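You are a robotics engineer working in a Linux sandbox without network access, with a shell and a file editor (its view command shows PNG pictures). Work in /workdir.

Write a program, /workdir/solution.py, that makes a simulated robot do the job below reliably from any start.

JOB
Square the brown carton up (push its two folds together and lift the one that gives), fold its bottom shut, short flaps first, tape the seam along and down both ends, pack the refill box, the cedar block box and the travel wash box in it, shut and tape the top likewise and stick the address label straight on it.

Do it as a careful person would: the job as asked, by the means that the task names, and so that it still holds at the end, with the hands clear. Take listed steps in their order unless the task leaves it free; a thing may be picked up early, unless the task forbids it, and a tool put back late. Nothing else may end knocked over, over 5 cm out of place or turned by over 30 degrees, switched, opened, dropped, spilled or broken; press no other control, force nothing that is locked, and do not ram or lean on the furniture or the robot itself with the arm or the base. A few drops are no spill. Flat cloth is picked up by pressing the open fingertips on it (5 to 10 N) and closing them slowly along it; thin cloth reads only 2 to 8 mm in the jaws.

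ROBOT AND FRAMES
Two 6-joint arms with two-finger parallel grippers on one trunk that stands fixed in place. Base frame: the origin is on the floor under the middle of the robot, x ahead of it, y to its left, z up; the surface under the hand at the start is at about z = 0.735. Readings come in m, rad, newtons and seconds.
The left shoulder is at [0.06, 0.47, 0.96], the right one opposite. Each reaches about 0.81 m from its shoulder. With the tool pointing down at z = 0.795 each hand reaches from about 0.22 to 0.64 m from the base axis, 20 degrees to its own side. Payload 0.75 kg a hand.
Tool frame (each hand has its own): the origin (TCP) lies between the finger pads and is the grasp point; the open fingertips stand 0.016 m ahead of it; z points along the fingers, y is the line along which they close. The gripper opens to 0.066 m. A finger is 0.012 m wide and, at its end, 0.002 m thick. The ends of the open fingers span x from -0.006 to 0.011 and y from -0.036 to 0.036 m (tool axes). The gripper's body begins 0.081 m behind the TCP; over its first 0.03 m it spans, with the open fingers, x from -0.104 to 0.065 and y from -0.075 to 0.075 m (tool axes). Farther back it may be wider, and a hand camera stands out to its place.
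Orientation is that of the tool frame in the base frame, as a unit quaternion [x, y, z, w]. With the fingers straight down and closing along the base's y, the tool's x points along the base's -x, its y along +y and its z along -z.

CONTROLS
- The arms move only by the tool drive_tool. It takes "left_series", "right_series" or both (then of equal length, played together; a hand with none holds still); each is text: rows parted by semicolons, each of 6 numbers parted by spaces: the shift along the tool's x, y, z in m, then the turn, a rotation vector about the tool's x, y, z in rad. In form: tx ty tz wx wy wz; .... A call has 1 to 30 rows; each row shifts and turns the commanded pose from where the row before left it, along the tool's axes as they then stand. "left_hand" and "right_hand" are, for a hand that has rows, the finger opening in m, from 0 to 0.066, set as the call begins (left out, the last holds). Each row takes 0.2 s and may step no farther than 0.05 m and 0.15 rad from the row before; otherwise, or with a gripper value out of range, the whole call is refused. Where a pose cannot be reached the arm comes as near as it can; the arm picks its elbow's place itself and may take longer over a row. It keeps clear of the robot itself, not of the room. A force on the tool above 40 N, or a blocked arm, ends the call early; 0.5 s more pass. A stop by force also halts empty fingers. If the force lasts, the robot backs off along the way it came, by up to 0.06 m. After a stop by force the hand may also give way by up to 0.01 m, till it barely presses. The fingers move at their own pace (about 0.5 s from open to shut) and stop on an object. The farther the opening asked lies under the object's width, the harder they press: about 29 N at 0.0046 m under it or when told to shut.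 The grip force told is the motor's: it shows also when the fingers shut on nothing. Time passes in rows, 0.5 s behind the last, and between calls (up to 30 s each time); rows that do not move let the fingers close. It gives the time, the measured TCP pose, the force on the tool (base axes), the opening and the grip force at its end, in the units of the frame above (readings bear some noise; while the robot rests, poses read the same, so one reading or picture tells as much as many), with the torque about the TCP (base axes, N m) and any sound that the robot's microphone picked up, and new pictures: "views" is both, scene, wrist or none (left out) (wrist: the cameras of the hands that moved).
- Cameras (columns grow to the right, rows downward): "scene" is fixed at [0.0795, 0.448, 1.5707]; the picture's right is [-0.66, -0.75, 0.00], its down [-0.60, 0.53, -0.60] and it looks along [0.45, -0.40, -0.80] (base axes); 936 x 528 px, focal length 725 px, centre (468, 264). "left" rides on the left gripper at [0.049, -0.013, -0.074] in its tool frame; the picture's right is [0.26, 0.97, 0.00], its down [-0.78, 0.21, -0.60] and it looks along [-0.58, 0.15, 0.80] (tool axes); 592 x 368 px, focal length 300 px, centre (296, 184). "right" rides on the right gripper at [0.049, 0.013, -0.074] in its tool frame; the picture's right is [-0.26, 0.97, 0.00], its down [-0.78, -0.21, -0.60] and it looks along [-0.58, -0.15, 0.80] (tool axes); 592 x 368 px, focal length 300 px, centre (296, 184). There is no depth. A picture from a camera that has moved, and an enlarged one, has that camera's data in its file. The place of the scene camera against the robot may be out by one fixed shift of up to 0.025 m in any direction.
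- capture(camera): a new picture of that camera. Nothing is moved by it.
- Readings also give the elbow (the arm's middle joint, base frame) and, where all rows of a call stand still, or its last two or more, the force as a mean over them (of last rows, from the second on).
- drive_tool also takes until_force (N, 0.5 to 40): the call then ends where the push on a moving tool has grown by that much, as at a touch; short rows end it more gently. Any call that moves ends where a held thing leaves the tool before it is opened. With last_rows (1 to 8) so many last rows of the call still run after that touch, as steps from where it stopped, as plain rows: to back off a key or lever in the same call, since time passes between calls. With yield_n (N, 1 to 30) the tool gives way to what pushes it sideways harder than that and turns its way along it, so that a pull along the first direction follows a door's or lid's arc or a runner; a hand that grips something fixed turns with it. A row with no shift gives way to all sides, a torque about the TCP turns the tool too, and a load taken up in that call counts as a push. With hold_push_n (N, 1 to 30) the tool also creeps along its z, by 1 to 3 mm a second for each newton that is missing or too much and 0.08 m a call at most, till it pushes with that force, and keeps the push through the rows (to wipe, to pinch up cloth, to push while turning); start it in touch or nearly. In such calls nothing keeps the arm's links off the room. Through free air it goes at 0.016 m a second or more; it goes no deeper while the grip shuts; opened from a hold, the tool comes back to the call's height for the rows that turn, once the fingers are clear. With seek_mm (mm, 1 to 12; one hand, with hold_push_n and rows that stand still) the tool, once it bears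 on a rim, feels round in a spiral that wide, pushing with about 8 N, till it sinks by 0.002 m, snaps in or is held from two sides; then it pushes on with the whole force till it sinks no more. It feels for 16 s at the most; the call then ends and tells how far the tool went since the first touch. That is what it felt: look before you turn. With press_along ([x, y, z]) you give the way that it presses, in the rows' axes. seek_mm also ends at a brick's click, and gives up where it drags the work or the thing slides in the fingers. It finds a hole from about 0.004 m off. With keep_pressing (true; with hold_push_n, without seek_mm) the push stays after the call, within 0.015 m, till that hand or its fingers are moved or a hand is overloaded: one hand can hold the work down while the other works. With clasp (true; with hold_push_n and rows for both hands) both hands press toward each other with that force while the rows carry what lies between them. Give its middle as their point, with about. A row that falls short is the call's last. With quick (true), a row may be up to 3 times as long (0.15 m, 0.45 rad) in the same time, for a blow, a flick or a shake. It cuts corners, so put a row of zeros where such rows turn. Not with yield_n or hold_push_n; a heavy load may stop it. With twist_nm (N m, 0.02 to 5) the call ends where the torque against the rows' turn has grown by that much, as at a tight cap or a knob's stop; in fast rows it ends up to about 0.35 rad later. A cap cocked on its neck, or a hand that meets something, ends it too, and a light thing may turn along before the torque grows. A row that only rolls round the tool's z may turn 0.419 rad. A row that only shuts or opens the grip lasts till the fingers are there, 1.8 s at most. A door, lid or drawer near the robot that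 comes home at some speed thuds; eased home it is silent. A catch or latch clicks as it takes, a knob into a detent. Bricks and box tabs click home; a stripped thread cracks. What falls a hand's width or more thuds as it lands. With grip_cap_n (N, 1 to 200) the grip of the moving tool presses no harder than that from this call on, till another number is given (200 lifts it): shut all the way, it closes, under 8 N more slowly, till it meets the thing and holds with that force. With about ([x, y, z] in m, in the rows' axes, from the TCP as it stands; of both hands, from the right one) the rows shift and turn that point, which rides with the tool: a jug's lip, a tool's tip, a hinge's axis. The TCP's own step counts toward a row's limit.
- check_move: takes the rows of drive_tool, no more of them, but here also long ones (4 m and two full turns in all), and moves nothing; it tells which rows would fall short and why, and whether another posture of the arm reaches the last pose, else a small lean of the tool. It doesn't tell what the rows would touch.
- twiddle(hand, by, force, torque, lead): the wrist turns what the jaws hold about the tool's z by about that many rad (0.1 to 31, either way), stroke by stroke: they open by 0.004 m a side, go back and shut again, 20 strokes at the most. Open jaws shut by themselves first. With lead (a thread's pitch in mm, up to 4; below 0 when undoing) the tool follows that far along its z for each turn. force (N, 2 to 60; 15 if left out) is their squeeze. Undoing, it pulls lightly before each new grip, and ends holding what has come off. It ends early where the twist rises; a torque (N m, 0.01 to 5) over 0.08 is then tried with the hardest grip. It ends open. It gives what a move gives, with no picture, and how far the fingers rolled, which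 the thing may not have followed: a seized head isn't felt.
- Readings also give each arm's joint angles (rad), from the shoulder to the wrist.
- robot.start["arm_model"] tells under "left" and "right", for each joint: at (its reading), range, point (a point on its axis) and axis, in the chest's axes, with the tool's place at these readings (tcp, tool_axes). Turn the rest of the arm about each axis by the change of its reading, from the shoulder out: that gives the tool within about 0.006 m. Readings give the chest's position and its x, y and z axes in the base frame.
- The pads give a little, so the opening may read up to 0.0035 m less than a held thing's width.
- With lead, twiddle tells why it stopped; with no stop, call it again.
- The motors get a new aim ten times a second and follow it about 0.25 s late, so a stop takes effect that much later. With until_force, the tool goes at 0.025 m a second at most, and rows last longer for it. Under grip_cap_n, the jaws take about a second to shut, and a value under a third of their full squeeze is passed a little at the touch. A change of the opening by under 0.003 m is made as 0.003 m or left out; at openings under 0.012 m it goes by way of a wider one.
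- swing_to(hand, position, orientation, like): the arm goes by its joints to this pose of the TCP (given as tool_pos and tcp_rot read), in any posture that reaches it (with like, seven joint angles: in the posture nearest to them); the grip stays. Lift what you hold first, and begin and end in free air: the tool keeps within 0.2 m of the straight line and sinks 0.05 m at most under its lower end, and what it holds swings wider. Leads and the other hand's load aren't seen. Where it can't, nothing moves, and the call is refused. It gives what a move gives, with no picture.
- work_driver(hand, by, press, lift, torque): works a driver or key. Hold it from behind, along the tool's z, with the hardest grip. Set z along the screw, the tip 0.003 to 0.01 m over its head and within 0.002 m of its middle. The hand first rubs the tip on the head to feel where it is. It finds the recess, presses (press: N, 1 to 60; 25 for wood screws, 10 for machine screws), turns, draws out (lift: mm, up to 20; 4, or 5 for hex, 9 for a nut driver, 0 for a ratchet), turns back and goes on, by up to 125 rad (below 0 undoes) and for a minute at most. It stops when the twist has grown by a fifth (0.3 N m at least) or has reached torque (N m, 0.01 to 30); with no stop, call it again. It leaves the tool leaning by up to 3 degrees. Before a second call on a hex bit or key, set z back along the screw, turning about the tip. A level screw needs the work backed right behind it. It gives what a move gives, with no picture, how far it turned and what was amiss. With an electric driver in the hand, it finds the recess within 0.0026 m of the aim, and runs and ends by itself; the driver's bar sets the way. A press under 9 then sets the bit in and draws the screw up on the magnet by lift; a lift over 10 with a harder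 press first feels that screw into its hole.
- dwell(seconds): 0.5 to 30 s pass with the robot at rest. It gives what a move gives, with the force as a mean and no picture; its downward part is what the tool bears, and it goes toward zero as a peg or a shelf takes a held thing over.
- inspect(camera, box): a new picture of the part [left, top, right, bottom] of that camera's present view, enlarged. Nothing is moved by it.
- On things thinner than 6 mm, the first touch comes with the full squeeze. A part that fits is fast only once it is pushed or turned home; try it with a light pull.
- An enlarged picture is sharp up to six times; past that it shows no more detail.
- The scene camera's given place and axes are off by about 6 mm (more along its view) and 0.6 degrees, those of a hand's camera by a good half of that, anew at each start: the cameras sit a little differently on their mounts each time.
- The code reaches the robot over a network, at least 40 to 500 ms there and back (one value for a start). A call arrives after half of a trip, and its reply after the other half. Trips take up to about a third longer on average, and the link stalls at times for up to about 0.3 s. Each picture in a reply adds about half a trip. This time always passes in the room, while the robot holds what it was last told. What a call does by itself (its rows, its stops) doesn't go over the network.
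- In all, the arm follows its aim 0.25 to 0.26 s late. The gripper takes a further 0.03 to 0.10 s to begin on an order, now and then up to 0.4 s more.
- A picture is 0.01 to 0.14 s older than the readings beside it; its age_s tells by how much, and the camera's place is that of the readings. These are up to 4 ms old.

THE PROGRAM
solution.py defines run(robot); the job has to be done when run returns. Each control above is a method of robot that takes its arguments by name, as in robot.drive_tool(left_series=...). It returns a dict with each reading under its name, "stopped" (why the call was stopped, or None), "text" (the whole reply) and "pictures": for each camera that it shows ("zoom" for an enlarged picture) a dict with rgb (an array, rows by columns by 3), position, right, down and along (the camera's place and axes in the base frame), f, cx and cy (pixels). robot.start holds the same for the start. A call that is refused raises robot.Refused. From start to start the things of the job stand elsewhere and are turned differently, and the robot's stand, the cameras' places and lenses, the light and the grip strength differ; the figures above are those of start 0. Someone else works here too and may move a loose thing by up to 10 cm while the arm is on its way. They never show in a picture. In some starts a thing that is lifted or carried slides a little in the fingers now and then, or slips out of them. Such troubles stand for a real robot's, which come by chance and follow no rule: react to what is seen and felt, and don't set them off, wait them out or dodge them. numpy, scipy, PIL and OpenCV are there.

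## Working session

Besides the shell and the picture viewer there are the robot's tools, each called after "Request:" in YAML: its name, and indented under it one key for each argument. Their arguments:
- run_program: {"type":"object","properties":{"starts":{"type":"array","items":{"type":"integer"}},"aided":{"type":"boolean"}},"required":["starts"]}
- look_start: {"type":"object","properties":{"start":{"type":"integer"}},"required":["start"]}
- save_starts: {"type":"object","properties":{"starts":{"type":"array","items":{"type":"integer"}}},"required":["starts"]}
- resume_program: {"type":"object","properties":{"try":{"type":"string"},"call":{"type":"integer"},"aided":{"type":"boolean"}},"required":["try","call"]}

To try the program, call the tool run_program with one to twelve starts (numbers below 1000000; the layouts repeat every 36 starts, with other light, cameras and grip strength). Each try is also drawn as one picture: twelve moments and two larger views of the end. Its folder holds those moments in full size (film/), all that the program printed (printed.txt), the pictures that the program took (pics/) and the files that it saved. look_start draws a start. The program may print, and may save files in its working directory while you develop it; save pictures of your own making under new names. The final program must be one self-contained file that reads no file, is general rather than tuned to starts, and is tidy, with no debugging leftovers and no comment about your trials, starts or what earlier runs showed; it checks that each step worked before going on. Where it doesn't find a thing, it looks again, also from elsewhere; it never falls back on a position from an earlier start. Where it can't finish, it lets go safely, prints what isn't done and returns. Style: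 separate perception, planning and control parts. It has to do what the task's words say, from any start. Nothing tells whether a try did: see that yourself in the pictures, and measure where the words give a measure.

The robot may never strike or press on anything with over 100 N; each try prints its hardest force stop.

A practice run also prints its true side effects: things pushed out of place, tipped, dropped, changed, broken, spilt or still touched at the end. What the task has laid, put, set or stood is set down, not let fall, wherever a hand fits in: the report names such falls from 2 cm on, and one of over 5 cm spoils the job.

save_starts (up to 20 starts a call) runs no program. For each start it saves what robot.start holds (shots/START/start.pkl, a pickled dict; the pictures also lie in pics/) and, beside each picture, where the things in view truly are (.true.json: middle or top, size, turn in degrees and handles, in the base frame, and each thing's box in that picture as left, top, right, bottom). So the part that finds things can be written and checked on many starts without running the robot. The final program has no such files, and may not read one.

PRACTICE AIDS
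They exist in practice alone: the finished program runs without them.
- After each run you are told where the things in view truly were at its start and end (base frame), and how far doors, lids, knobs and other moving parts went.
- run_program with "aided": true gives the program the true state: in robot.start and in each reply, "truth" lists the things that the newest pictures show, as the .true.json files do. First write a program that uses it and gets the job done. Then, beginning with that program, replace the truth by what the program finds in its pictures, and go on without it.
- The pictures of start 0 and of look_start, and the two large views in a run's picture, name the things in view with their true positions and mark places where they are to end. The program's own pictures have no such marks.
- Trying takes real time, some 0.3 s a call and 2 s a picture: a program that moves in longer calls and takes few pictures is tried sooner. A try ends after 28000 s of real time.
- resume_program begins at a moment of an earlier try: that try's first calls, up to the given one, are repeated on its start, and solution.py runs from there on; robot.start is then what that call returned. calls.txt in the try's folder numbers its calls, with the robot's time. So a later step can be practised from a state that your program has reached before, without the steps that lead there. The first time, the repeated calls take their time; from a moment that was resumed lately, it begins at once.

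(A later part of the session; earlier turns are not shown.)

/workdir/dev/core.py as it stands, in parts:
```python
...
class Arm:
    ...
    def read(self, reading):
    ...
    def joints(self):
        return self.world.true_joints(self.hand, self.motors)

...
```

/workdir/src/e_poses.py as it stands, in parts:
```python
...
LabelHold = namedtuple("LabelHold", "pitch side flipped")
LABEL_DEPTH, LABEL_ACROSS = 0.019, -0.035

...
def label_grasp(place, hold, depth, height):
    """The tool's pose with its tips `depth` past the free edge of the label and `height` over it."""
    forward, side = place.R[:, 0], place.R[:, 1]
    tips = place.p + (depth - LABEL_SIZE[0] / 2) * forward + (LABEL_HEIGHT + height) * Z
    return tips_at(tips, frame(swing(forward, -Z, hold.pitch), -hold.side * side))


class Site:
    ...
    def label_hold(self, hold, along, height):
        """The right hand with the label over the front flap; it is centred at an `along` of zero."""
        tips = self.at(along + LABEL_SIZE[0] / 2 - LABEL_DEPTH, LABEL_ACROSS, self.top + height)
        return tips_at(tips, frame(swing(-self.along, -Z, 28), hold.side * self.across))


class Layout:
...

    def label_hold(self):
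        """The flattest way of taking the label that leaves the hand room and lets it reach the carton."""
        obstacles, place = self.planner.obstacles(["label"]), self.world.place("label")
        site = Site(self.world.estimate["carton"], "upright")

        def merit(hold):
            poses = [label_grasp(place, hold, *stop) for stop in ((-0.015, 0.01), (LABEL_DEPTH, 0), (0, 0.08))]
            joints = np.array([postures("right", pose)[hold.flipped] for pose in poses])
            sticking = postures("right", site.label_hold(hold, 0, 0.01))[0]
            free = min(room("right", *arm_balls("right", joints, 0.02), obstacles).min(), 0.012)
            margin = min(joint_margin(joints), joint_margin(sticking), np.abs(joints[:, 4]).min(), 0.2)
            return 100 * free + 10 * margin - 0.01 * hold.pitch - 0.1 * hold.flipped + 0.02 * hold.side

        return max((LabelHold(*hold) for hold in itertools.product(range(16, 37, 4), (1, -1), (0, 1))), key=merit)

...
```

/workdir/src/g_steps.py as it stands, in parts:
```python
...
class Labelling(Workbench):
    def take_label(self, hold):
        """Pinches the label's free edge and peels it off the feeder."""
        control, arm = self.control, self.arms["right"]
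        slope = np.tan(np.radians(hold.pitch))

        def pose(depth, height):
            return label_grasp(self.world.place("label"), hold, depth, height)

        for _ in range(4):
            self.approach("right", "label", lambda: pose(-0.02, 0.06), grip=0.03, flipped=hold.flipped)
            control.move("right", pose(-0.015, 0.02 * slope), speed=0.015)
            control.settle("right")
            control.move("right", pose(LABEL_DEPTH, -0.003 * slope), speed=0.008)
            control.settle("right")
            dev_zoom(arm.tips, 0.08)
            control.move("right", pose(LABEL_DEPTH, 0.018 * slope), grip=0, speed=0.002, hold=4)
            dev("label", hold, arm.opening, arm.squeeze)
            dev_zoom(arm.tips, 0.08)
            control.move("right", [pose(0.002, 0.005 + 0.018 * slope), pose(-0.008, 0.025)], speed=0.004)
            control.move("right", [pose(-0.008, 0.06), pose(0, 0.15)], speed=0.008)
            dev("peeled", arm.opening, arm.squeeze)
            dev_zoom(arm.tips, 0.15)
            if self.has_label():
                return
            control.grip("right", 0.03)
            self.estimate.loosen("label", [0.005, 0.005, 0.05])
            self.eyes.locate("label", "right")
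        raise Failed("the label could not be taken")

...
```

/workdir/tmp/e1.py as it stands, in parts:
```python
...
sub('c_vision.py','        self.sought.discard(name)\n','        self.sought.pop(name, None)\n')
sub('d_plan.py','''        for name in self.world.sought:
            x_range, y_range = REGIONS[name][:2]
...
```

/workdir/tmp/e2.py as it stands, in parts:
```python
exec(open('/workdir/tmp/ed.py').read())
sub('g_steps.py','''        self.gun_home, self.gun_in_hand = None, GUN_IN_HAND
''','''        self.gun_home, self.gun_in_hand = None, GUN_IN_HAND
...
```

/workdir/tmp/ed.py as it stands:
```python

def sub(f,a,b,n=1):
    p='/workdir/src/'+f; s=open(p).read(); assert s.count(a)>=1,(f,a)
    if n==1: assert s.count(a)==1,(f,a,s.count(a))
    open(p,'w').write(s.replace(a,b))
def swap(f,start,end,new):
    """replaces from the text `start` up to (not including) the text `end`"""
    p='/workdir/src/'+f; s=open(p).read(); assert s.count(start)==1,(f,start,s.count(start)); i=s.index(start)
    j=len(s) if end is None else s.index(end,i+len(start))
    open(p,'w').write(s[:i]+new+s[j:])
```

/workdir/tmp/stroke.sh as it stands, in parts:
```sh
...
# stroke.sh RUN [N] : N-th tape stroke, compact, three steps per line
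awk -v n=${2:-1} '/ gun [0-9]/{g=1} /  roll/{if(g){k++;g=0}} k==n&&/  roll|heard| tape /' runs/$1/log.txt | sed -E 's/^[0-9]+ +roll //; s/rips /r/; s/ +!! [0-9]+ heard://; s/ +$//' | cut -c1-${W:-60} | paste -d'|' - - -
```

```bash
cd /workdir && cat > tmp/e3.py <<'EOF'
exec(open('/workdir/tmp/ed.py').read())
sub('d_plan.py' if 'def label_hold(self):' in open('/workdir/src/d_plan.py').read() else 'e_poses.py','''            poses = [label_grasp(place, hold, *stop) for stop in ((-0.015, 0.01), (LABEL_DEPTH, 0), (0, 0.08))]''','''            stops = ((-0.02, 0.06), (-0.015, 0.01), (LABEL_DEPTH, 0), (0, LABEL_LIFT))
            poses = [label_grasp(place, hold, *stop) for stop in stops]''')
sub('e_poses.py','np.abs(joints[:, 4]).min(), 0.2)','np.abs(joints[:, 4]).min(), 0.25)')
sub('e_poses.py','LABEL_DEPTH, LABEL_ACROSS = 0.019, -0.035','LABEL_DEPTH, LABEL_LIFT, LABEL_ACROSS = 0.019, 0.1, -0.035')
sub('g_steps.py','pose(0, 0.15)], speed=0.008)','pose(0, LABEL_LIFT)], speed=0.008)')
EOF
python3 tmp/e3.py && python3 tmp/lab.py | awk '{print}' | sed -E 's/q3.*room/room/' | grep -E '^(5|7|8|10|13|18|19|25|28|30|31|32|33) '; timeout 500 python3 dev/fake.py 13 19 25 28 30 31 32 33 | tr ';' '\n' | grep -E 'FAILED|jump|joint'; python3 build.py dev
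```

```text
5 [ 0.66 -0.4   0.37] (36, -1, 0) margin 0.62 q4 [0.36 0.38 0.31] room 0.016
7 [ 0.68 -0.37  0.16] (16, 1, 1) margin 0.47 q4 [-0.79 -0.83 -0.63] room 0.025
8 [ 0.61 -0.27  0.47] (32, 1, 0) margin 0.28 q4 [0.42 0.49 0.28] room 0.021
10 [ 0.51 -0.23 -0.28] (16, -1, 0) margin 0.48 q4 [1.22 1.18 1.18] room -0.002
13 [ 0.59 -0.34  0.47] (36, 1, 0) margin 0.49 q4 [0.43 0.49 0.33] room 0.016
18 [ 0.58 -0.29  0.4 ] (32, 1, 1) margin 0.72 q4 [-0.45 -0.56 -0.29] room 0.008
19 [ 0.6  -0.4   0.28] (36, 1, 0) margin 0.36 q4 [0.38 0.47 0.25] room 0.012
25 [ 0.69 -0.38  0.07] (32, 1, 0) margin 0.18 q4 [0.31 0.36 0.17] room 0.007
28 [ 0.62 -0.28  0.49] (32, 1, 0) margin 0.39 q4 [0.42 0.49 0.3 ] room 0.010
30 [ 0.57 -0.46 -0.07] (36, 1, 1) margin 0.68 q4 [-0.39 -0.52 -0.23] room 0.016
31 [ 0.64 -0.3   0.51] (36, -1, 0) margin 0.62 q4 [0.34 0.37 0.28] room 0.016
32 [ 0.51 -0.38  0.23] (36, 1, 1) margin 0.47 q4 [-0.44 -0.64 -0.24] room 0.012
33 [ 0.58 -0.32  0.52] (36, 1, 0) margin 0.49 q4 [0.43 0.5  0.34] room 0.016
built 2702 lines
```

Request:
run_program:
  starts: [1,2,3,4,7,8,10,13,18,19,21,25]
  aided: true

```text
start 1: the program ran to its end; ended at 1422 s after 918 calls; force stops 0; side effects: none; picture: runs/090_start1/film.png
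truly, at the start (base frame, m): brown carton middle [0.415, 0.113, 0.737], turned -59.0 degrees; refill box middle [0.334, 0.327, 0.755], turned 2.0 degrees; brown carton inside top [0.363, 0.083, 0.813], turned -59.0 degrees; cedar block box middle [0.446, 0.408, 0.75], turned 69.0 degrees; travel wash box middle [0.589, 0.246, 0.752], turned -179.0 degrees; address label middle [0.614, -0.292, 0.81], turned -104.0 degrees; brown carton back bottom flap middle [0.402, -0.069, 0.746], turned to 0.0 degrees (shut 90.0, open 0.0); brown carton front bottom flap middle [0.325, 0.06, 0.737], turned to 0.0 degrees (shut 90.0, open 0.0); brown carton left bottom flap middle [0.311, 0.092, 0.743], turned to 0.0 degrees (shut 90.0, open 0.0); brown carton back wall middle [0.491, -0.016, 0.746], turned to 178.0 degrees (shut 90.0, open 0.0); brown carton left wall middle [0.397, 0.143, 0.743], turned to 2.0 degrees (shut 90.0, open 0.0); brown carton left top flap middle [0.483, 0.194, 0.743], turned to 0.0 degrees (shut 90.0, open 0.0); brown carton front top flap middle [0.504, 0.166, 0.737], turned to 0.0 degrees (shut 90.0, open 0.0); brown carton back top flap middle [0.58, 0.037, 0.746], turned to 0.0 degrees (shut 90.0, open 0.0); red tape gun middle [0.429, -0.348, 0.764], turned -72.0 degrees
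truly, at the end (base frame, m): brown carton middle [0.307, -0.067, 0.802], turned 147.0 degrees; address label middle [0.327, -0.031, 0.87], turned 56.0 degrees; red tape gun middle [0.425, -0.356, 0.764], turned -73.0 degrees
truly, parts that move: brown carton back bottom flap turns from 90 (shut) to 0 (open) degrees: 0 at the start, -10 to 90.4 on the way, 90.1 at the end; brown carton front bottom flap turns from 90 (shut) to 0 (open) degrees: 0 at the start, -3.8 to 90.4 on the way, 90.1 at the end; brown carton left bottom flap turns from 90 (shut) to 0 (open) degrees: 0 at the start, 0 to 159.4 on the way, 89.8 at the end; brown carton back wall turns from 90 (shut) to 0 (open) degrees: 178 at the start, 45 to 178 on the way, 92.6 at the end; brown carton left wall turns from 90 (shut) to 0 (open) degrees: 2 at the start, 2 to 135 on the way, 87.4 at the end; brown carton left top flap turns from 90 (shut) to 0 (open) degrees: 0 at the start, 0 to 160.9 on the way, 93.8 at the end; brown carton front top flap turns from 90 (shut) to 0 (open) degrees: 0 at the start, -6.3 to 90.4 on the way, 90.4 at the end; brown carton back top flap turns from 90 (shut) to 0 (open) degrees: 0 at the start, -1.6 to 90.4 on the way, 90.3 at the end
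ALL DONE

start 2: the program ran to its end; ended at 1555 s after 896 calls; force stops 0; side effects: none; picture: runs/090_start2/film.png
truly, at the start (base frame, m): refill box middle [0.558, 0.393, 0.755], turned -79.0 degrees; brown carton inside top [0.294, 0.109, 0.813], turned -89.0 degrees; cedar block box middle [0.608, 0.094, 0.75], turned 36.0 degrees; travel wash box middle [0.43, 0.308, 0.752], turned -75.0 degrees; address label middle [0.626, -0.293, 0.81], turned -125.0 degrees; brown carton back wall middle [0.357, -0.04, 0.746], turned to 178.0 degrees (shut 90.0, open 0.0); brown carton back bottom flap middle [0.253, -0.042, 0.746], turned to 0.0 degrees (shut 90.0, open 0.0); brown carton back top flap middle [0.461, -0.038, 0.746], turned to 0.0 degrees (shut 90.0, open 0.0); brown carton left top flap middle [0.453, 0.147, 0.743], turned to 0.0 degrees (shut 90.0, open 0.0); brown carton left wall middle [0.353, 0.145, 0.743], turned to 2.0 degrees (shut 90.0, open 0.0); brown carton front bottom flap middle [0.25, 0.108, 0.737], turned to 0.0 degrees (shut 90.0, open 0.0); brown carton front top flap middle [0.458, 0.112, 0.737], turned to 0.0 degrees (shut 90.0, open 0.0); brown carton left bottom flap middle [0.253, 0.143, 0.743], turned to 0.0 degrees (shut 90.0, open 0.0); red tape gun middle [0.4, -0.307, 0.764], turned -75.0 degrees
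truly, at the end (base frame, m): brown carton middle [0.319, -0.065, 0.802], turned 148.0 degrees; address label middle [0.341, -0.028, 0.87], turned 58.0 degrees; red tape gun middle [0.388, -0.31, 0.764], turned -74.0 degrees
truly, parts that move: brown carton back wall turns from 90 (shut) to 0 (open) degrees: 178 at the start, 45 to 178 on the way, 92.6 at the end; brown carton back bottom flap turns from 90 (shut) to 0 (open) degrees: 0 at the start, -9.7 to 90.5 on the way, 90.1 at the end; brown carton back top flap turns from 90 (shut) to 0 (open) degrees: 0 at the start, -0.8 to 90.4 on the way, 90.3 at the end; brown carton left top flap turns from 90 (shut) to 0 (open) degrees: 0 at the start, 0 to 160.7 on the way, 94.8 at the end; brown carton left wall turns from 90 (shut) to 0 (open) degrees: 2 at the start, 2 to 135 on the way, 87.4 at the end; brown carton front bottom flap turns from 90 (shut) to 0 (open) degrees: 0 at the start, -2.2 to 90.4 on the way, 90.1 at the end; brown carton front top flap turns from 90 (shut) to 0 (open) degrees: 0 at the start, -4.5 to 90.4 on the way, 90.4 at the end; brown carton left bottom flap turns from 90 (shut) to 0 (open) degrees: 0 at the start, 0 to 157.4 on the way, 89.8 at the end
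ALL DONE

start 3: the program ran to its end; ended at 1352 s after 860 calls; force stops 0; side effects: none; picture: runs/090_start3/film.png
truly, at the start (base frame, m): brown carton middle [0.467, -0.033, 0.737], turned -88.0 degrees; refill box middle [0.303, 0.239, 0.755], turned 87.0 degrees; brown carton inside top [0.407, -0.036, 0.813], turned -88.0 degrees; cedar block box middle [0.451, 0.149, 0.75], turned -60.0 degrees; travel wash box middle [0.451, 0.295, 0.752], turned 74.0 degrees; address label middle [0.555, -0.4, 0.81], turned -96.0 degrees; brown carton back bottom flap middle [0.369, -0.187, 0.746], turned to 0.0 degrees (shut 90.0, open 0.0); brown carton front bottom flap middle [0.363, -0.037, 0.737], turned to 0.0 degrees (shut 90.0, open 0.0); brown carton left bottom flap middle [0.366, -0.002, 0.743], turned to 0.0 degrees (shut 90.0, open 0.0); brown carton back wall middle [0.473, -0.183, 0.746], turned to 178.0 degrees (shut 90.0, open 0.0); brown carton left wall middle [0.466, 0.002, 0.743], turned to 2.0 degrees (shut 90.0, open 0.0); brown carton back top flap middle [0.576, -0.179, 0.746], turned to 0.0 degrees (shut 90.0, open 0.0); brown carton front top flap middle [0.571, -0.03, 0.737], turned to 0.0 degrees (shut 90.0, open 0.0); brown carton left top flap middle [0.565, 0.005, 0.743], turned to 0.0 degrees (shut 90.0, open 0.0)
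truly, at the end (base frame, m): brown carton middle [0.309, -0.067, 0.802], turned 147.0 degrees; address label middle [0.332, -0.031, 0.87], turned 57.0 degrees; red tape gun middle [0.384, -0.46, 0.764], turned -72.0 degrees
truly, parts that move: brown carton back bottom flap turns from 90 (shut) to 0 (open) degrees: 0 at the start, -8.9 to 90.5 on the way, 90.1 at the end; brown carton front bottom flap turns from 90 (shut) to 0 (open) degrees: 0 at the start, -1.5 to 90.4 on the way, 90.1 at the end; brown carton left bottom flap turns from 90 (shut) to 0 (open) degrees: 0 at the start, 0 to 161.7 on the way, 89.8 at the end; brown carton back wall turns from 90 (shut) to 0 (open) degrees: 178 at the start, 45 to 178 on the way, 92.3 at the end; brown carton left wall turns from 90 (shut) to 0 (open) degrees: 2 at the start, 2 to 135 on the way, 87.7 at the end; brown carton back top flap turns from 90 (shut) to 0 (open) degrees: 0 at the start, -2.1 to 90.4 on the way, 90.3 at the end; brown carton front top flap turns from 90 (shut) to 0 (open) degrees: 0 at the start, -6.1 to 90.5 on the way, 90.4 at the end; brown carton left top flap turns from 90 (shut) to 0 (open) degrees: 0 at the start, 0 to 162.4 on the way, 94 at the end
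ALL DONE

start 4: the program ran to its end; ended at 1616 s after 1083 calls; force stops 0; side effects: none; picture: runs/090_start4/film.png
truly, at the start (base frame, m): brown carton middle [0.343, -0.009, 0.737], turned -67.0 degrees; refill box middle [0.385, 0.213, 0.755], turned -78.0 degrees; brown carton inside top [0.288, -0.033, 0.813], turned -67.0 degrees; cedar block box middle [0.576, 0.217, 0.75], turned -126.0 degrees; travel wash box middle [0.606, -0.084, 0.752], turned 91.0 degrees; address label middle [0.592, -0.392, 0.81], turned -115.0 degrees; brown carton left top flap middle [0.421, 0.062, 0.743], turned to 0.0 degrees (shut 90.0, open 0.0); brown carton front top flap middle [0.438, 0.031, 0.737], turned to 0.0 degrees (shut 90.0, open 0.0); brown carton left wall middle [0.329, 0.023, 0.743], turned to 2.0 degrees (shut 90.0, open 0.0); brown carton back wall middle [0.402, -0.147, 0.746], turned to 178.0 degrees (shut 90.0, open 0.0); brown carton back bottom flap middle [0.306, -0.188, 0.746], turned to 0.0 degrees (shut 90.0, open 0.0); brown carton back top flap middle [0.497, -0.106, 0.746], turned to 0.0 degrees (shut 90.0, open 0.0); brown carton left bottom flap middle [0.237, -0.017, 0.743], turned to 0.0 degrees (shut 90.0, open 0.0); brown carton front bottom flap middle [0.247, -0.05, 0.737], turned to 0.0 degrees (shut 90.0, open 0.0); red tape gun middle [0.348, -0.438, 0.764], turned -69.0 degrees; label feeder middle [0.616, -0.403, 0.772], turned -115.0 degrees
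truly, at the end (base frame, m): brown carton middle [0.32, -0.066, 0.802], turned 147.0 degrees; address label middle [0.344, -0.026, 0.87], turned 57.0 degrees; red tape gun middle [0.347, -0.447, 0.764], turned -69.0 degrees
truly, parts that move: brown carton left top flap turns from 90 (shut) to 0 (open) degrees: 0 at the start, 0 to 158.4 on the way, 90 at the end; brown carton front top flap turns from 90 (shut) to 0 (open) degrees: 0 at the start, -5.5 to 90.3 on the way, 90.3 at the end; brown carton left wall turns from 90 (shut) to 0 (open) degrees: 2 at the start, 2 to 135 on the way, 87.4 at the end; brown carton back wall turns from 90 (shut) to 0 (open) degrees: 178 at the start, 45 to 178 on the way, 92.6 at the end; brown carton back bottom flap turns from 90 (shut) to 0 (open) degrees: 0 at the start, -8.3 to 90.4 on the way, 90 at the end; brown carton back top flap turns from 90 (shut) to 0 (open) degrees: 0 at the start, -1.3 to 90.3 on the way, 90.2 at the end; brown carton left bottom flap turns from 90 (shut) to 0 (open) degrees: 0 at the start, 0 to 157.4 on the way, 89.7 at the end; brown carton front bottom flap turns from 90 (shut) to 0 (open) degrees: 0 at the start, -3.5 to 90.4 on the way, 90.1 at the end
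ALL DONE

start 7: the program ran to its end; ended at 1760 s after 1254 calls; force stops 0; side effects: parcel label is still touched; picture: runs/090_start7/film.png
truly, at the start (base frame, m): brown carton middle [0.451, -0.023, 0.737], turned -115.0 degrees; refill box middle [0.34, 0.256, 0.755], turned -158.0 degrees; brown carton inside top [0.397, 0.002, 0.813], turned -115.0 degrees; cedar block box middle [0.551, 0.169, 0.75], turned -77.0 degrees; travel wash box middle [0.469, 0.323, 0.752], turned -28.0 degrees; address label middle [0.681, -0.37, 0.81], turned -81.0 degrees; brown carton left bottom flap middle [0.375, 0.051, 0.743], turned to 0.0 degrees (shut 90.0, open 0.0); brown carton front bottom flap middle [0.357, 0.021, 0.737], turned to 0.0 degrees (shut 90.0, open 0.0); brown carton left wall middle [0.466, 0.008, 0.743], turned to 2.0 degrees (shut 90.0, open 0.0); brown carton back bottom flap middle [0.293, -0.115, 0.746], turned to 0.0 degrees (shut 90.0, open 0.0); brown carton back wall middle [0.387, -0.159, 0.746], turned to 178.0 degrees (shut 90.0, open 0.0); brown carton left top flap middle [0.556, -0.034, 0.743], turned to 0.0 degrees (shut 90.0, open 0.0); brown carton front top flap middle [0.545, -0.067, 0.737], turned to 0.0 degrees (shut 90.0, open 0.0); brown carton back top flap middle [0.481, -0.203, 0.746], turned to 0.0 degrees (shut 90.0, open 0.0); carton leaflet middle [0.767, 0.015, 0.868], turned -109.0 degrees
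truly, at the end (base frame, m): address label middle [0.241, -0.534, 1.045], turned 180.0 degrees; red tape gun middle [0.452, -0.445, 0.764], turned -75.0 degrees
truly, parts that move: brown carton left bottom flap turns from 90 (shut) to 0 (open) degrees: 0 at the start, 0 to 159 on the way, 89.8 at the end; brown carton front bottom flap turns from 90 (shut) to 0 (open) degrees: 0 at the start, -2.6 to 90.4 on the way, 90.1 at the end; brown carton left wall turns from 90 (shut) to 0 (open) degrees: 2 at the start, 2 to 135 on the way, 87.5 at the end; brown carton back bottom flap turns from 90 (shut) to 0 (open) degrees: 0 at the start, -8.2 to 90.4 on the way, 90 at the end; brown carton back wall turns from 90 (shut) to 0 (open) degrees: 178 at the start, 45 to 178 on the way, 92.5 at the end; brown carton left top flap turns from 90 (shut) to 0 (open) degrees: 0 at the start, 0 to 157.1 on the way, 92 at the end; brown carton front top flap turns from 90 (shut) to 0 (open) degrees: 0 at the start, -5.5 to 90.4 on the way, 90.3 at the end; brown carton back top flap turns from 90 (shut) to 0 (open) degrees: 0 at the start, -1.3 to 90.4 on the way, 90.4 at the end
TROUBLE step 12 call 1045 the label is not to be found
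TROUBLE step 12 call 1097 the label is not to be found
TROUBLE step 12 call 1148 the label is not to be found
TROUBLE step 12 call 1199 the label is not to be found
TROUBLE step 12 call 1250 the label is not to be found
FAILED 12 stick the label on the label is not to be found

start 8: the program ran to its end; ended at 1196 s after 700 calls; force stops 0; side effects: none; picture: runs/090_start8/film.png
truly, at the start (base frame, m): brown carton middle [0.342, 0.102, 0.737], turned -100.0 degrees; refill box middle [0.396, 0.3, 0.755], turned -101.0 degrees; brown carton inside top [0.284, 0.112, 0.813], turned -100.0 degrees; cedar block box middle [0.498, 0.458, 0.75], turned 78.0 degrees; travel wash box middle [0.59, 0.258, 0.752], turned 100.0 degrees; address label middle [0.608, -0.273, 0.81], turned -63.0 degrees; brown carton back wall middle [0.318, -0.046, 0.746], turned to 178.0 degrees (shut 90.0, open 0.0); brown carton back top flap middle [0.42, -0.063, 0.746], turned to 0.0 degrees (shut 90.0, open 0.0); brown carton back bottom flap middle [0.215, -0.029, 0.746], turned to 0.0 degrees (shut 90.0, open 0.0); brown carton front top flap middle [0.445, 0.085, 0.737], turned to 0.0 degrees (shut 90.0, open 0.0); brown carton left wall middle [0.348, 0.137, 0.743], turned to 2.0 degrees (shut 90.0, open 0.0); brown carton left top flap middle [0.447, 0.12, 0.743], turned to 0.0 degrees (shut 90.0, open 0.0); brown carton front bottom flap middle [0.24, 0.119, 0.737], turned to 0.0 degrees (shut 90.0, open 0.0); brown carton left bottom flap middle [0.25, 0.153, 0.743], turned to 0.0 degrees (shut 90.0, open 0.0); red tape gun middle [0.34, -0.354, 0.764], turned -72.0 degrees; label feeder middle [0.631, -0.261, 0.772], turned -63.0 degrees
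truly, at the end (base frame, m): brown carton middle [0.312, -0.067, 0.802], turned 146.0 degrees; travel wash box middle [0.384, -0.058, 0.76], turned 118.0 degrees; address label middle [0.608, -0.273, 0.81], turned -63.0 degrees; red tape gun middle [0.325, -0.352, 0.764], turned -72.0 degrees
truly, parts that move: brown carton back wall turns from 90 (shut) to 0 (open) degrees: 178 at the start, 45 to 178 on the way, 92.6 at the end; brown carton back top flap turns from 90 (shut) to 0 (open) degrees: 0 at the start, -1.6 to 89 on the way, 47.8 at the end; brown carton back bottom flap turns from 90 (shut) to 0 (open) degrees: 0 at the start, -9 to 90.5 on the way, 90.1 at the end; brown carton front top flap turns from 90 (shut) to 0 (open) degrees: 0 at the start, -5.4 to 90.4 on the way, 50.4 at the end; brown carton left wall turns from 90 (shut) to 0 (open) degrees: 2 at the start, 2 to 135 on the way, 87.4 at the end; brown carton left top flap turns from 90 (shut) to 0 (open) degrees: 0 at the start, 0 to 160.2 on the way, 91.7 at the end; brown carton front bottom flap turns from 90 (shut) to 0 (open) degrees: 0 at the start, -2.1 to 90.4 on the way, 90.1 at the end; brown carton left bottom flap turns from 90 (shut) to 0 (open) degrees: 0 at the start, 0 to 161.3 on the way, 89.8 at the end
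TROUBLE step 11 call 645 the gun slipped out of the hand
TROUBLE step 11 call 660 not found: gun
TROUBLE step 11 call 672 not found: gun
TROUBLE step 11 call 684 not found: gun
TROUBLE step 11 call 696 not found: gun
FAILED 11 tape the top not found: gun

start 10: the program ran to its end; ended at 1432 s after 910 calls; force stops 0; side effects: none; picture: runs/090_start10/film.png
truly, at the start (base frame, m): brown carton middle [0.367, 0.169, 0.737], turned -100.0 degrees; refill box middle [0.337, 0.421, 0.755], turned -104.0 degrees; brown carton inside top [0.309, 0.179, 0.813], turned -100.0 degrees; cedar block box middle [0.532, 0.396, 0.75], turned 35.0 degrees; travel wash box middle [0.575, 0.246, 0.752], turned -93.0 degrees; address label middle [0.507, -0.23, 0.81], turned -106.0 degrees; brown carton back wall middle [0.342, 0.021, 0.746], turned to 178.0 degrees (shut 90.0, open 0.0); brown carton back bottom flap middle [0.24, 0.039, 0.746], turned to 0.0 degrees (shut 90.0, open 0.0); brown carton back top flap middle [0.444, 0.003, 0.746], turned to 0.0 degrees (shut 90.0, open 0.0); brown carton front bottom flap middle [0.265, 0.187, 0.737], turned to 0.0 degrees (shut 90.0, open 0.0); brown carton left wall middle [0.373, 0.203, 0.743], turned to 2.0 degrees (shut 90.0, open 0.0); brown carton left bottom flap middle [0.275, 0.221, 0.743], turned to 0.0 degrees (shut 90.0, open 0.0); brown carton front top flap middle [0.47, 0.151, 0.737], turned to 0.0 degrees (shut 90.0, open 0.0); brown carton left top flap middle [0.472, 0.186, 0.743], turned to 0.0 degrees (shut 90.0, open 0.0); label feeder middle [0.532, -0.237, 0.772], turned -106.0 degrees; red tape gun middle [0.34, -0.337, 0.764], turned -73.0 degrees
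truly, at the end (base frame, m): brown carton middle [0.316, -0.059, 0.802], turned 148.0 degrees; address label middle [0.338, -0.021, 0.87], turned 58.0 degrees; red tape gun middle [0.331, -0.34, 0.764], turned -74.0 degrees
truly, parts that move: brown carton back wall turns from 90 (shut) to 0 (open) degrees: 178 at the start, 45 to 178 on the way, 92.6 at the end; brown carton back bottom flap turns from 90 (shut) to 0 (open) degrees: 0 at the start, -9.7 to 90.4 on the way, 90 at the end; brown carton back top flap turns from 90 (shut) to 0 (open) degrees: 0 at the start, -1.6 to 90.4 on the way, 90.3 at the end; brown carton front bottom flap turns from 90 (shut) to 0 (open) degrees: 0 at the start, -2.9 to 90.3 on the way, 90 at the end; brown carton left wall turns from 90 (shut) to 0 (open) degrees: 2 at the start, 2 to 135 on the way, 87.4 at the end; brown carton left bottom flap turns from 90 (shut) to 0 (open) degrees: 0 at the start, 0 to 158.2 on the way, 89.7 at the end; brown carton front top flap turns from 90 (shut) to 0 (open) degrees: 0 at the start, -3.7 to 90.4 on the way, 90.3 at the end; brown carton left top flap turns from 90 (shut) to 0 (open) degrees: 0 at the start, 0 to 157.2 on the way, 92.2 at the end
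ALL DONE

start 13: the program ran to its end; ended at 543 s after 409 calls; force stops 0; side effects: none; picture: runs/090_start13/film.png
truly, at the start (base frame, m): brown carton middle [0.42, 0.026, 0.737], turned -83.0 degrees; refill box middle [0.402, 0.252, 0.755], turned 75.0 degrees; brown carton inside top [0.361, 0.019, 0.813], turned -83.0 degrees; cedar block box middle [0.427, 0.393, 0.75], turned 76.0 degrees; travel wash box middle [0.578, 0.211, 0.752], turned 111.0 degrees; address label middle [0.586, -0.34, 0.81], turned -63.0 degrees; brown carton back bottom flap middle [0.335, -0.135, 0.746], turned to 0.0 degrees (shut 90.0, open 0.0); brown carton front bottom flap middle [0.317, 0.014, 0.737], turned to 0.0 degrees (shut 90.0, open 0.0); brown carton left bottom flap middle [0.317, 0.049, 0.743], turned to 0.0 degrees (shut 90.0, open 0.0); brown carton back wall middle [0.438, -0.123, 0.746], turned to 178.0 degrees (shut 90.0, open 0.0); brown carton left wall middle [0.416, 0.061, 0.743], turned to 2.0 degrees (shut 90.0, open 0.0); brown carton left top flap middle [0.515, 0.073, 0.743], turned to 0.0 degrees (shut 90.0, open 0.0); brown carton back top flap middle [0.541, -0.111, 0.746], turned to 0.0 degrees (shut 90.0, open 0.0); brown carton front top flap middle [0.523, 0.038, 0.737], turned to 0.0 degrees (shut 90.0, open 0.0); red tape gun middle [0.376, -0.367, 0.764], turned -62.0 degrees
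truly, at the end (base frame, m): refill box middle [0.33, 0.259, 0.755], turned 75.0 degrees; brown carton inside top [0.355, -0.041, 0.936], turned -35.0 degrees; cedar block box middle [0.427, 0.393, 0.75], turned 76.0 degrees; travel wash box middle [0.578, 0.211, 0.752], turned 111.0 degrees; address label middle [0.586, -0.34, 0.81], turned -63.0 degrees; red tape gun middle [0.316, -0.387, 0.764], turned -84.0 degrees
truly, parts that move: brown carton back bottom flap turns from 90 (shut) to 0 (open) degrees: 0 at the start, -8.7 to 90.4 on the way, 90.4 at the end; brown carton front bottom flap turns from 90 (shut) to 0 (open) degrees: 0 at the start, -3.7 to 90.3 on the way, 90.3 at the end; brown carton left bottom flap turns from 90 (shut) to 0 (open) degrees: 0 at the start, 0 to 158.1 on the way, 90.4 at the end; brown carton back wall turns from 90 (shut) to 0 (open) degrees: 178 at the start, 45 to 178 on the way, 92.2 at the end; brown carton left wall turns from 90 (shut) to 0 (open) degrees: 2 at the start, 2 to 135 on the way, 87.8 at the end; brown carton left top flap turns from 90 (shut) to 0 (open) degrees: 0 at the start, 0 to 0 on the way, 0 at the end; brown carton back top flap turns from 90 (shut) to 0 (open) degrees: 0 at the start, -1.7 to 2.2 on the way, 2.1 at the end; brown carton front top flap turns from 90 (shut) to 0 (open) degrees: 0 at the start, 0 to 2.1 on the way, 0.1 at the end
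TROUBLE step 6 call 356 the gun slipped out of the hand
TROUBLE step 6 call 369 not found: gun
TROUBLE step 6 call 381 not found: gun
TROUBLE step 6 call 393 not found: gun
TROUBLE step 6 call 405 not found: gun
FAILED 6 tape the bottom not found: gun

start 18: the program ran to its end; ended at 934 s after 592 calls; force stops 0; side effects: none; picture: runs/090_start18/film.png
truly, at the start (base frame, m): brown carton middle [0.43, 0.067, 0.737], turned -91.0 degrees; refill box middle [0.335, 0.24, 0.755], turned 161.0 degrees; brown carton inside top [0.37, 0.068, 0.813], turned -91.0 degrees; cedar block box middle [0.472, 0.239, 0.75], turned 98.0 degrees; travel wash box middle [0.537, 0.355, 0.752], turned 81.0 degrees; address label middle [0.58, -0.292, 0.81], turned -67.0 degrees; brown carton back bottom flap middle [0.324, -0.082, 0.746], turned to 0.0 degrees (shut 90.0, open 0.0); brown carton back wall middle [0.428, -0.083, 0.746], turned to 178.0 degrees (shut 90.0, open 0.0); brown carton left bottom flap middle [0.33, 0.103, 0.743], turned to 0.0 degrees (shut 90.0, open 0.0); brown carton left wall middle [0.43, 0.102, 0.743], turned to 2.0 degrees (shut 90.0, open 0.0); brown carton front bottom flap middle [0.326, 0.068, 0.737], turned to 0.0 degrees (shut 90.0, open 0.0); brown carton back top flap middle [0.532, -0.084, 0.746], turned to 0.0 degrees (shut 90.0, open 0.0); brown carton left top flap middle [0.53, 0.101, 0.743], turned to 0.0 degrees (shut 90.0, open 0.0); brown carton front top flap middle [0.533, 0.066, 0.737], turned to 0.0 degrees (shut 90.0, open 0.0); label feeder middle [0.604, -0.281, 0.772], turned -67.0 degrees; red tape gun middle [0.399, -0.388, 0.764], turned -76.0 degrees
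truly, at the end (base frame, m): brown carton middle [0.295, -0.092, 0.876], turned -33.0 degrees; refill box middle [0.295, 0.266, 0.755], turned 165.0 degrees; brown carton inside top [0.337, -0.028, 0.936], turned -33.0 degrees; cedar block box middle [0.432, 0.342, 0.75], turned 108.0 degrees; travel wash box middle [0.537, 0.355, 0.752], turned 81.0 degrees; address label middle [0.58, -0.292, 0.81], turned -67.0 degrees; red tape gun middle [0.39, -0.397, 0.764], turned -77.0 degrees
truly, parts that move: brown carton back bottom flap turns from 90 (shut) to 0 (open) degrees: 0 at the start, -8.9 to 90.4 on the way, 53.3 at the end; brown carton back wall turns from 90 (shut) to 0 (open) degrees: 178 at the start, 45 to 178 on the way, 92.6 at the end; brown carton left bottom flap turns from 90 (shut) to 0 (open) degrees: 0 at the start, 0 to 158.8 on the way, 92.5 at the end; brown carton left wall turns from 90 (shut) to 0 (open) degrees: 2 at the start, 2 to 135 on the way, 87.4 at the end; brown carton front bottom flap turns from 90 (shut) to 0 (open) degrees: 0 at the start, -4.8 to 90.4 on the way, 53.3 at the end; brown carton back top flap turns from 90 (shut) to 0 (open) degrees: 0 at the start, -1.7 to 1.3 on the way, 0.5 at the end; brown carton left top flap turns from 90 (shut) to 0 (open) degrees: 0 at the start, 0 to 0 on the way, 0 at the end; brown carton front top flap turns from 90 (shut) to 0 (open) degrees: 0 at the start, -0.1 to 1.8 on the way, 0.5 at the end
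TROUBLE step 6 call 315 the long flaps did not go down together
TROUBLE step 6 call 373 the long flaps did not go down together
TROUBLE step 6 call 428 the long flaps did not go down together
TROUBLE step 6 call 519 the long flaps did not go down together
TROUBLE step 6 call 577 the long flaps did not go down together
FAILED 6 tape the bottom the long flaps did not go down together

start 19: the program ran to its end; ended at 1351 s after 899 calls; force stops 0; side effects: none; picture: runs/090_start19/film.png
truly, at the start (base frame, m): brown carton middle [0.369, 0.004, 0.737], turned -66.0 degrees; refill box middle [0.346, 0.313, 0.755], turned -72.0 degrees; brown carton inside top [0.315, -0.02, 0.814], turned -66.0 degrees; cedar block box middle [0.453, 0.318, 0.75], turned -54.0 degrees; travel wash box middle [0.586, 0.024, 0.752], turned -86.0 degrees; address label middle [0.596, -0.401, 0.81], turned -74.0 degrees; brown carton left top flap middle [0.447, 0.076, 0.744], turned to 0.0 degrees (shut 90.0, open 0.0); brown carton back bottom flap middle [0.334, -0.175, 0.746], turned to 0.0 degrees (shut 90.0, open 0.0); brown carton left wall middle [0.355, 0.036, 0.744], turned to 2.0 degrees (shut 90.0, open 0.0); brown carton back wall middle [0.429, -0.133, 0.746], turned to 178.0 degrees (shut 90.0, open 0.0); brown carton front bottom flap middle [0.274, -0.038, 0.737], turned to 0.0 degrees (shut 90.0, open 0.0); brown carton left bottom flap middle [0.264, -0.004, 0.744], turned to 0.0 degrees (shut 90.0, open 0.0); brown carton front top flap middle [0.464, 0.046, 0.737], turned to 0.0 degrees (shut 90.0, open 0.0); brown carton back top flap middle [0.524, -0.092, 0.746], turned to 0.0 degrees (shut 90.0, open 0.0); red tape gun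 middle [0.429, -0.415, 0.764], turned -79.0 degrees
truly, at the end (base frame, m): brown carton middle [0.313, -0.065, 0.802], turned 148.0 degrees; address label middle [0.334, -0.027, 0.87], turned 59.0 degrees; red tape gun middle [0.427, -0.415, 0.764], turned -78.0 degrees
truly, parts that move: brown carton left top flap turns from 90 (shut) to 0 (open) degrees: 0 at the start, 0 to 160.1 on the way, 91.2 at the end; brown carton back bottom flap turns from 90 (shut) to 0 (open) degrees: 0 at the start, -9.2 to 90.4 on the way, 90 at the end; brown carton left wall turns from 90 (shut) to 0 (open) degrees: 2 at the start, 2 to 135 on the way, 87.4 at the end; brown carton back wall turns from 90 (shut) to 0 (open) degrees: 178 at the start, 45 to 178 on the way, 92.6 at the end; brown carton front bottom flap turns from 90 (shut) to 0 (open) degrees: 0 at the start, -2.2 to 90.4 on the way, 90.1 at the end; brown carton left bottom flap turns from 90 (shut) to 0 (open) degrees: 0 at the start, 0 to 160.1 on the way, 89.7 at the end; brown carton front top flap turns from 90 (shut) to 0 (open) degrees: 0 at the start, -6 to 90.4 on the way, 90.3 at the end; brown carton back top flap turns from 90 (shut) to 0 (open) degrees: 0 at the start, -1 to 90.4 on the way, 90.3 at the end
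ALL DONE

start 21: the program ran to its end; ended at 1356 s after 876 calls; force stops 0; side effects: none; picture: runs/090_start21/film.png
truly, at the start (base frame, m): brown carton middle [0.424, -0.007, 0.737], turned -104.0 degrees; refill box middle [0.33, 0.354, 0.755], turned 114.0 degrees; brown carton inside top [0.366, 0.007, 0.813], turned -104.0 degrees; travel wash box middle [0.513, 0.255, 0.752], turned -119.0 degrees; address label middle [0.607, -0.374, 0.81], turned -115.0 degrees; brown carton back bottom flap middle [0.286, -0.127, 0.746], turned to 0.0 degrees (shut 90.0, open 0.0); brown carton back wall middle [0.387, -0.153, 0.746], turned to 178.0 degrees (shut 90.0, open 0.0); brown carton front bottom flap middle [0.323, 0.018, 0.737], turned to 0.0 degrees (shut 90.0, open 0.0); brown carton left bottom flap middle [0.335, 0.051, 0.743], turned to 0.0 degrees (shut 90.0, open 0.0); brown carton left wall middle [0.432, 0.027, 0.743], turned to 2.0 degrees (shut 90.0, open 0.0); brown carton back top flap middle [0.488, -0.178, 0.746], turned to 0.0 degrees (shut 90.0, open 0.0); brown carton front top flap middle [0.524, -0.032, 0.737], turned to 0.0 degrees (shut 90.0, open 0.0); brown carton left top flap middle [0.529, 0.003, 0.743], turned to 0.0 degrees (shut 90.0, open 0.0); red tape gun middle [0.391, -0.456, 0.764], turned -74.0 degrees
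truly, at the end (base frame, m): brown carton middle [0.305, -0.075, 0.802], turned 145.0 degrees; refill box middle [0.313, 0.037, 0.762], turned 115.0 degrees; address label middle [0.33, -0.042, 0.87], turned 54.0 degrees; red tape gun middle [0.39, -0.458, 0.764], turned -74.0 degrees
truly, parts that move: brown carton back bottom flap turns from 90 (shut) to 0 (open) degrees: 0 at the start, -10 to 90.4 on the way, 90.1 at the end; brown carton back wall turns from 90 (shut) to 0 (open) degrees: 178 at the start, 45 to 178 on the way, 92.6 at the end; brown carton front bottom flap turns from 90 (shut) to 0 (open) degrees: 0 at the start, -2.5 to 90.4 on the way, 90.1 at the end; brown carton left bottom flap turns from 90 (shut) to 0 (open) degrees: 0 at the start, 0 to 159.4 on the way, 89.8 at the end; brown carton left wall turns from 90 (shut) to 0 (open) degrees: 2 at the start, 2 to 135 on the way, 87.4 at the end; brown carton back top flap turns from 90 (shut) to 0 (open) degrees: 0 at the start, -1.8 to 90.4 on the way, 90.3 at the end; brown carton front top flap turns from 90 (shut) to 0 (open) degrees: 0 at the start, -7.3 to 90.4 on the way, 90.4 at the end; brown carton left top flap turns from 90 (shut) to 0 (open) degrees: 0 at the start, 0 to 162.4 on the way, 92.9 at the end
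ALL DONE

start 25: the program ran to its end; ended at 100 s after 72 calls; force stops 0; side effects: none; picture: runs/090_start25/film.png
truly, at the start (base frame, m): brown carton middle [0.404, 0.052, 0.737], turned -79.0 degrees; refill box middle [0.385, 0.324, 0.755], turned 71.0 degrees; brown carton inside top [0.345, 0.041, 0.813], turned -79.0 degrees; cedar block box middle [0.669, 0.176, 0.75], turned -178.0 degrees; travel wash box middle [0.494, 0.258, 0.752], turned 68.0 degrees; address label middle [0.687, -0.377, 0.81], turned -86.0 degrees; brown carton back bottom flap middle [0.33, -0.114, 0.746], turned to 0.0 degrees (shut 90.0, open 0.0); brown carton back wall middle [0.432, -0.095, 0.746], turned to 178.0 degrees (shut 90.0, open 0.0); brown carton left wall middle [0.397, 0.087, 0.743], turned to 2.0 degrees (shut 90.0, open 0.0); brown carton front bottom flap middle [0.302, 0.033, 0.737], turned to 0.0 degrees (shut 90.0, open 0.0); brown carton left top flap middle [0.495, 0.106, 0.743], turned to 0.0 degrees (shut 90.0, open 0.0); brown carton left bottom flap middle [0.299, 0.068, 0.743], turned to 0.0 degrees (shut 90.0, open 0.0); brown carton back top flap middle [0.534, -0.075, 0.746], turned to 0.0 degrees (shut 90.0, open 0.0); brown carton front top flap middle [0.506, 0.072, 0.737], turned to 0.0 degrees (shut 90.0, open 0.0); red tape gun middle [0.492, -0.404, 0.764], turned -61.0 degrees
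truly, at the end (base frame, m): brown carton middle [0.404, 0.052, 0.737], turned -79.0 degrees; refill box middle [0.385, 0.324, 0.755], turned 71.0 degrees; brown carton inside top [0.345, 0.041, 0.813], turned -79.0 degrees; cedar block box middle [0.618, 0.169, 0.75], turned -179.0 degrees; travel wash box middle [0.494, 0.258, 0.752], turned 68.0 degrees; address label middle [0.687, -0.377, 0.81], turned -86.0 degrees; red tape gun middle [0.492, -0.404, 0.764], turned -61.0 degrees
truly, parts that move: brown carton back bottom flap turns from 90 (shut) to 0 (open) degrees: 0 at the start, 0 to 0 on the way, 0 at the end; brown carton back wall turns from 90 (shut) to 0 (open) degrees: 178 at the start, 178 to 178 on the way, 178 at the end; brown carton left wall turns from 90 (shut) to 0 (open) degrees: 2 at the start, 2 to 2 on the way, 2 at the end; brown carton front bottom flap turns from 90 (shut) to 0 (open) degrees: 0 at the start, 0 to 0 on the way, 0 at the end; brown carton left top flap turns from 90 (shut) to 0 (open) degrees: 0 at the start, 0 to 0 on the way, 0 at the end; brown carton left bottom flap turns from 90 (shut) to 0 (open) degrees: 0 at the start, 0 to 0 on the way, 0 at the end; brown carton back top flap turns from 90 (shut) to 0 (open) degrees: 0 at the start, 0 to 0 on the way, 0 at the end; brown carton front top flap turns from 90 (shut) to 0 (open) degrees: 0 at the start, 0 to 0 on the way, 0 at the end
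TROUBLE step 1 call 50 the cedar block box slipped out of the hand
TROUBLE step 1 call 56 not found: cedar block box
TROUBLE step 1 call 60 not found: cedar block box
TROUBLE step 1 call 64 not found: cedar block box
TROUBLE step 1 call 68 not found: cedar block box
FAILED 1 make room for the carton not found: cedar block box
```

```bash
cd /workdir && cp -r src bak/src_e
for s in 1 2 3 4 7 8 10 13 18 19 21; do echo "$s: $(grep -E ' tape [0-9]| seam | packed | peeled | stuck | label \[|label [0-9(]|centre' runs/090_start$s/log.txt | sed -E 's/ C\[.*//; s/^[0-9]+ +//; s/seam \[([^ ]+) [^ ]+ ([^ ]+).*\] \[(.*)\]/seam \1 \2/; s/packed (.)[a-z ]+/pk\1 /; s/ tilt 0//' | tr '\n' '|' | cut -c1-420)"; done
```

```text
1: seam -1.65 -43.0 |tape 16 1|centre [-3.6 13.0 -11.8] |pkr 0.53 [-52.3 15.9 27.0] yaw -30 |pkt 378.8 [47.8 -25.1 25.0] yaw -31 |centre [6.5 4.4 61.9] |pkc 109.3 [-5.3 -14.7 60.0] yaw -31 tilt 4 |centre [-3.5 14.0 22.8] |seam -0.997 -41.4 |tape 19 3|label 16 1 0 0.0 33.3 |peeled 0.0 33 |stuck [-1.0 -35.5 0.0] -4.3 [-3.0 -37.7 135.0] yaw 89 |
2: centre [6.4 -10.7 23.4] |seam -0.54 -66.9 |tape 17 1|pkr 0.592 [-47.9 18.5 27.0] yaw -30 |pkt 0.459 [53.3 -21.6 25.0] yaw -30 |pkc 158.3 [0.3 -9.8 60.0] yaw -31 tilt 4 |centre [6.2 13.4 78.3] |seam -0.496 -76.7 |tape 17 1|label 32 1 0 0.0 30.9 |peeled 0.0 31.6 |stuck [-0.5 -34.3 0.0] 5.0 [1.9 -31.8 135.0] yaw -89 |
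3: seam -85.3 -57.7 |tape 17 1|centre [3.8 -5.2 119.3] |pkr 0.711 [-57.7 15.7 27.0] yaw -31 |pkt 283.3 [55.3 -30.4 25.0] yaw -32 |pkc 101.8 [-2.1 -19.9 61.0] yaw -31 tilt 6 |centre [6.0 6.1 122.7] |seam -0.547 -71.6 |tape 19 3|label 28 1 0 0.0 28 |peeled 0.0 27.9 |stuck [0.8 -33.7 0.0] -7.6 [-2.1 -40.8 135.0] yaw 89 |
4: seam -173.7 -56.5 |tape 17 1|tape 9 2|centre [-19.3 22.3 -73.5] |centre [0.7 -2.2 83.8] |pkr 0.504 [-42.1 20.7 27.0] yaw -31 |pkt 235.6 [56.7 -21.1 25.0] yaw -29 |pkc 24.1 [5.7 -11.8 60.0] yaw -31 tilt 4 |centre [11.2 14.0 68.8] |seam -234.7 -135.8 |tape 18 2|label 16 1 0 0.0 22.8 |peeled 0.0 23.3 |stuck [-0.9 -28.5 0.0] -5.9 [7.5 -27.8 135.0] yaw 89 |
7: seam -2.05 -48.4 |tape 16 1|pkr 0.606 [-48.8 19.1 27.0] yaw -30 |pkt 426.7 [56.2 -22.7 25.0] yaw -30 |pkc 236.0 [2.0 -12.6 60.0] yaw -31 tilt 4 |centre [2.9 4.0 95.2] |seam -0.954 -56.0 |tape 14 1|tape 14 1|label 28 1 1 0.3 21.5 |peeled 0.3 21.4 |
8: seam -1 -112.2 |tape 17 1|pkr 441.9 [-49.2 18.8 27.0] yaw -31 |pkt 217.8 [59.7 -28.6 25.0] yaw -28 |pkc 89.8 [-0.5 -12.1 60.0] yaw -31 tilt 4 |centre [-3.3 9.5 68.0] |
10: centre [-13.7 5.3 18.4] |centre [9.8 8.2 -10.8] |seam -1.71 -126.6 |tape 18 1|centre [5.5 -2.7 96.5] |pkr 0.636 [-50.4 18.9 27.0] yaw -29 |pkt 428.2 [57.7 -22.1 25.0] yaw -30 |pkc 182.7 [-3.1 -11.4 60.0] yaw -30 tilt 4 |centre [1.5 20.2 18.4] |seam -1.53 -162.1 |tape 17 1|label 16 -1 0 0.0 30.3 |peeled 0.0 30.2 |stuck [-2.6 -32.2 0.0] 2.1 [-1.4 -28.7 135.0] yaw -88 |
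13: seam -0.614 -75.3 |tape 17 1 bbf=90 btf=2 fbf=90 lbf=90 lw=88 rbf=90|
18: centre [11.2 6.2 32.4] |centre [10.8 -9.5 -17.9] |
19: centre [-12.7 1.3 27.7] |centre [14.1 11.3 22.3] |seam -1.62 -48.7 |tape 17 1|pkr 0.732 [-54.8 18.4 27.0] yaw -28 |pkt 142.6 [50.1 -22.2 25.0] yaw -30 |pkc 21.5 [-3.1 -13.1 60.0] yaw -30 tilt 4 |centre [0.6 13.1 38.1] |centre [4.9 17.4 -0.6] |seam -1.36 -63.8 |tape 17 1|label 36 1 0 0.0 32.5 |peeled 0.0 32.5 |stuck [-2.2 -31.4 0.0] 7.9 [-3.0 -31.5 135.0] yaw -88 |
21: centre [7.3 14.1 36.7] |seam -0.769 -76.9 |tape 17 1|pkr 0.645 [-54.9 16.6 27.0] yaw -29 |pkt 286.7 [56.6 -29.0 25.0] yaw -30 |pkc 0.527 [-2.3 -18.9 61.0] yaw -31 tilt 6 |centre [0.2 13.5 85.6] |seam -322.2 -65.4 |tape 15 1|label 16 1 0 0.0 32.8 |peeled 0.0 33.2 |stuck [2.6 -35.4 0.0] -12.9 [3.5 -37.6 135.0] yaw 88 |
```

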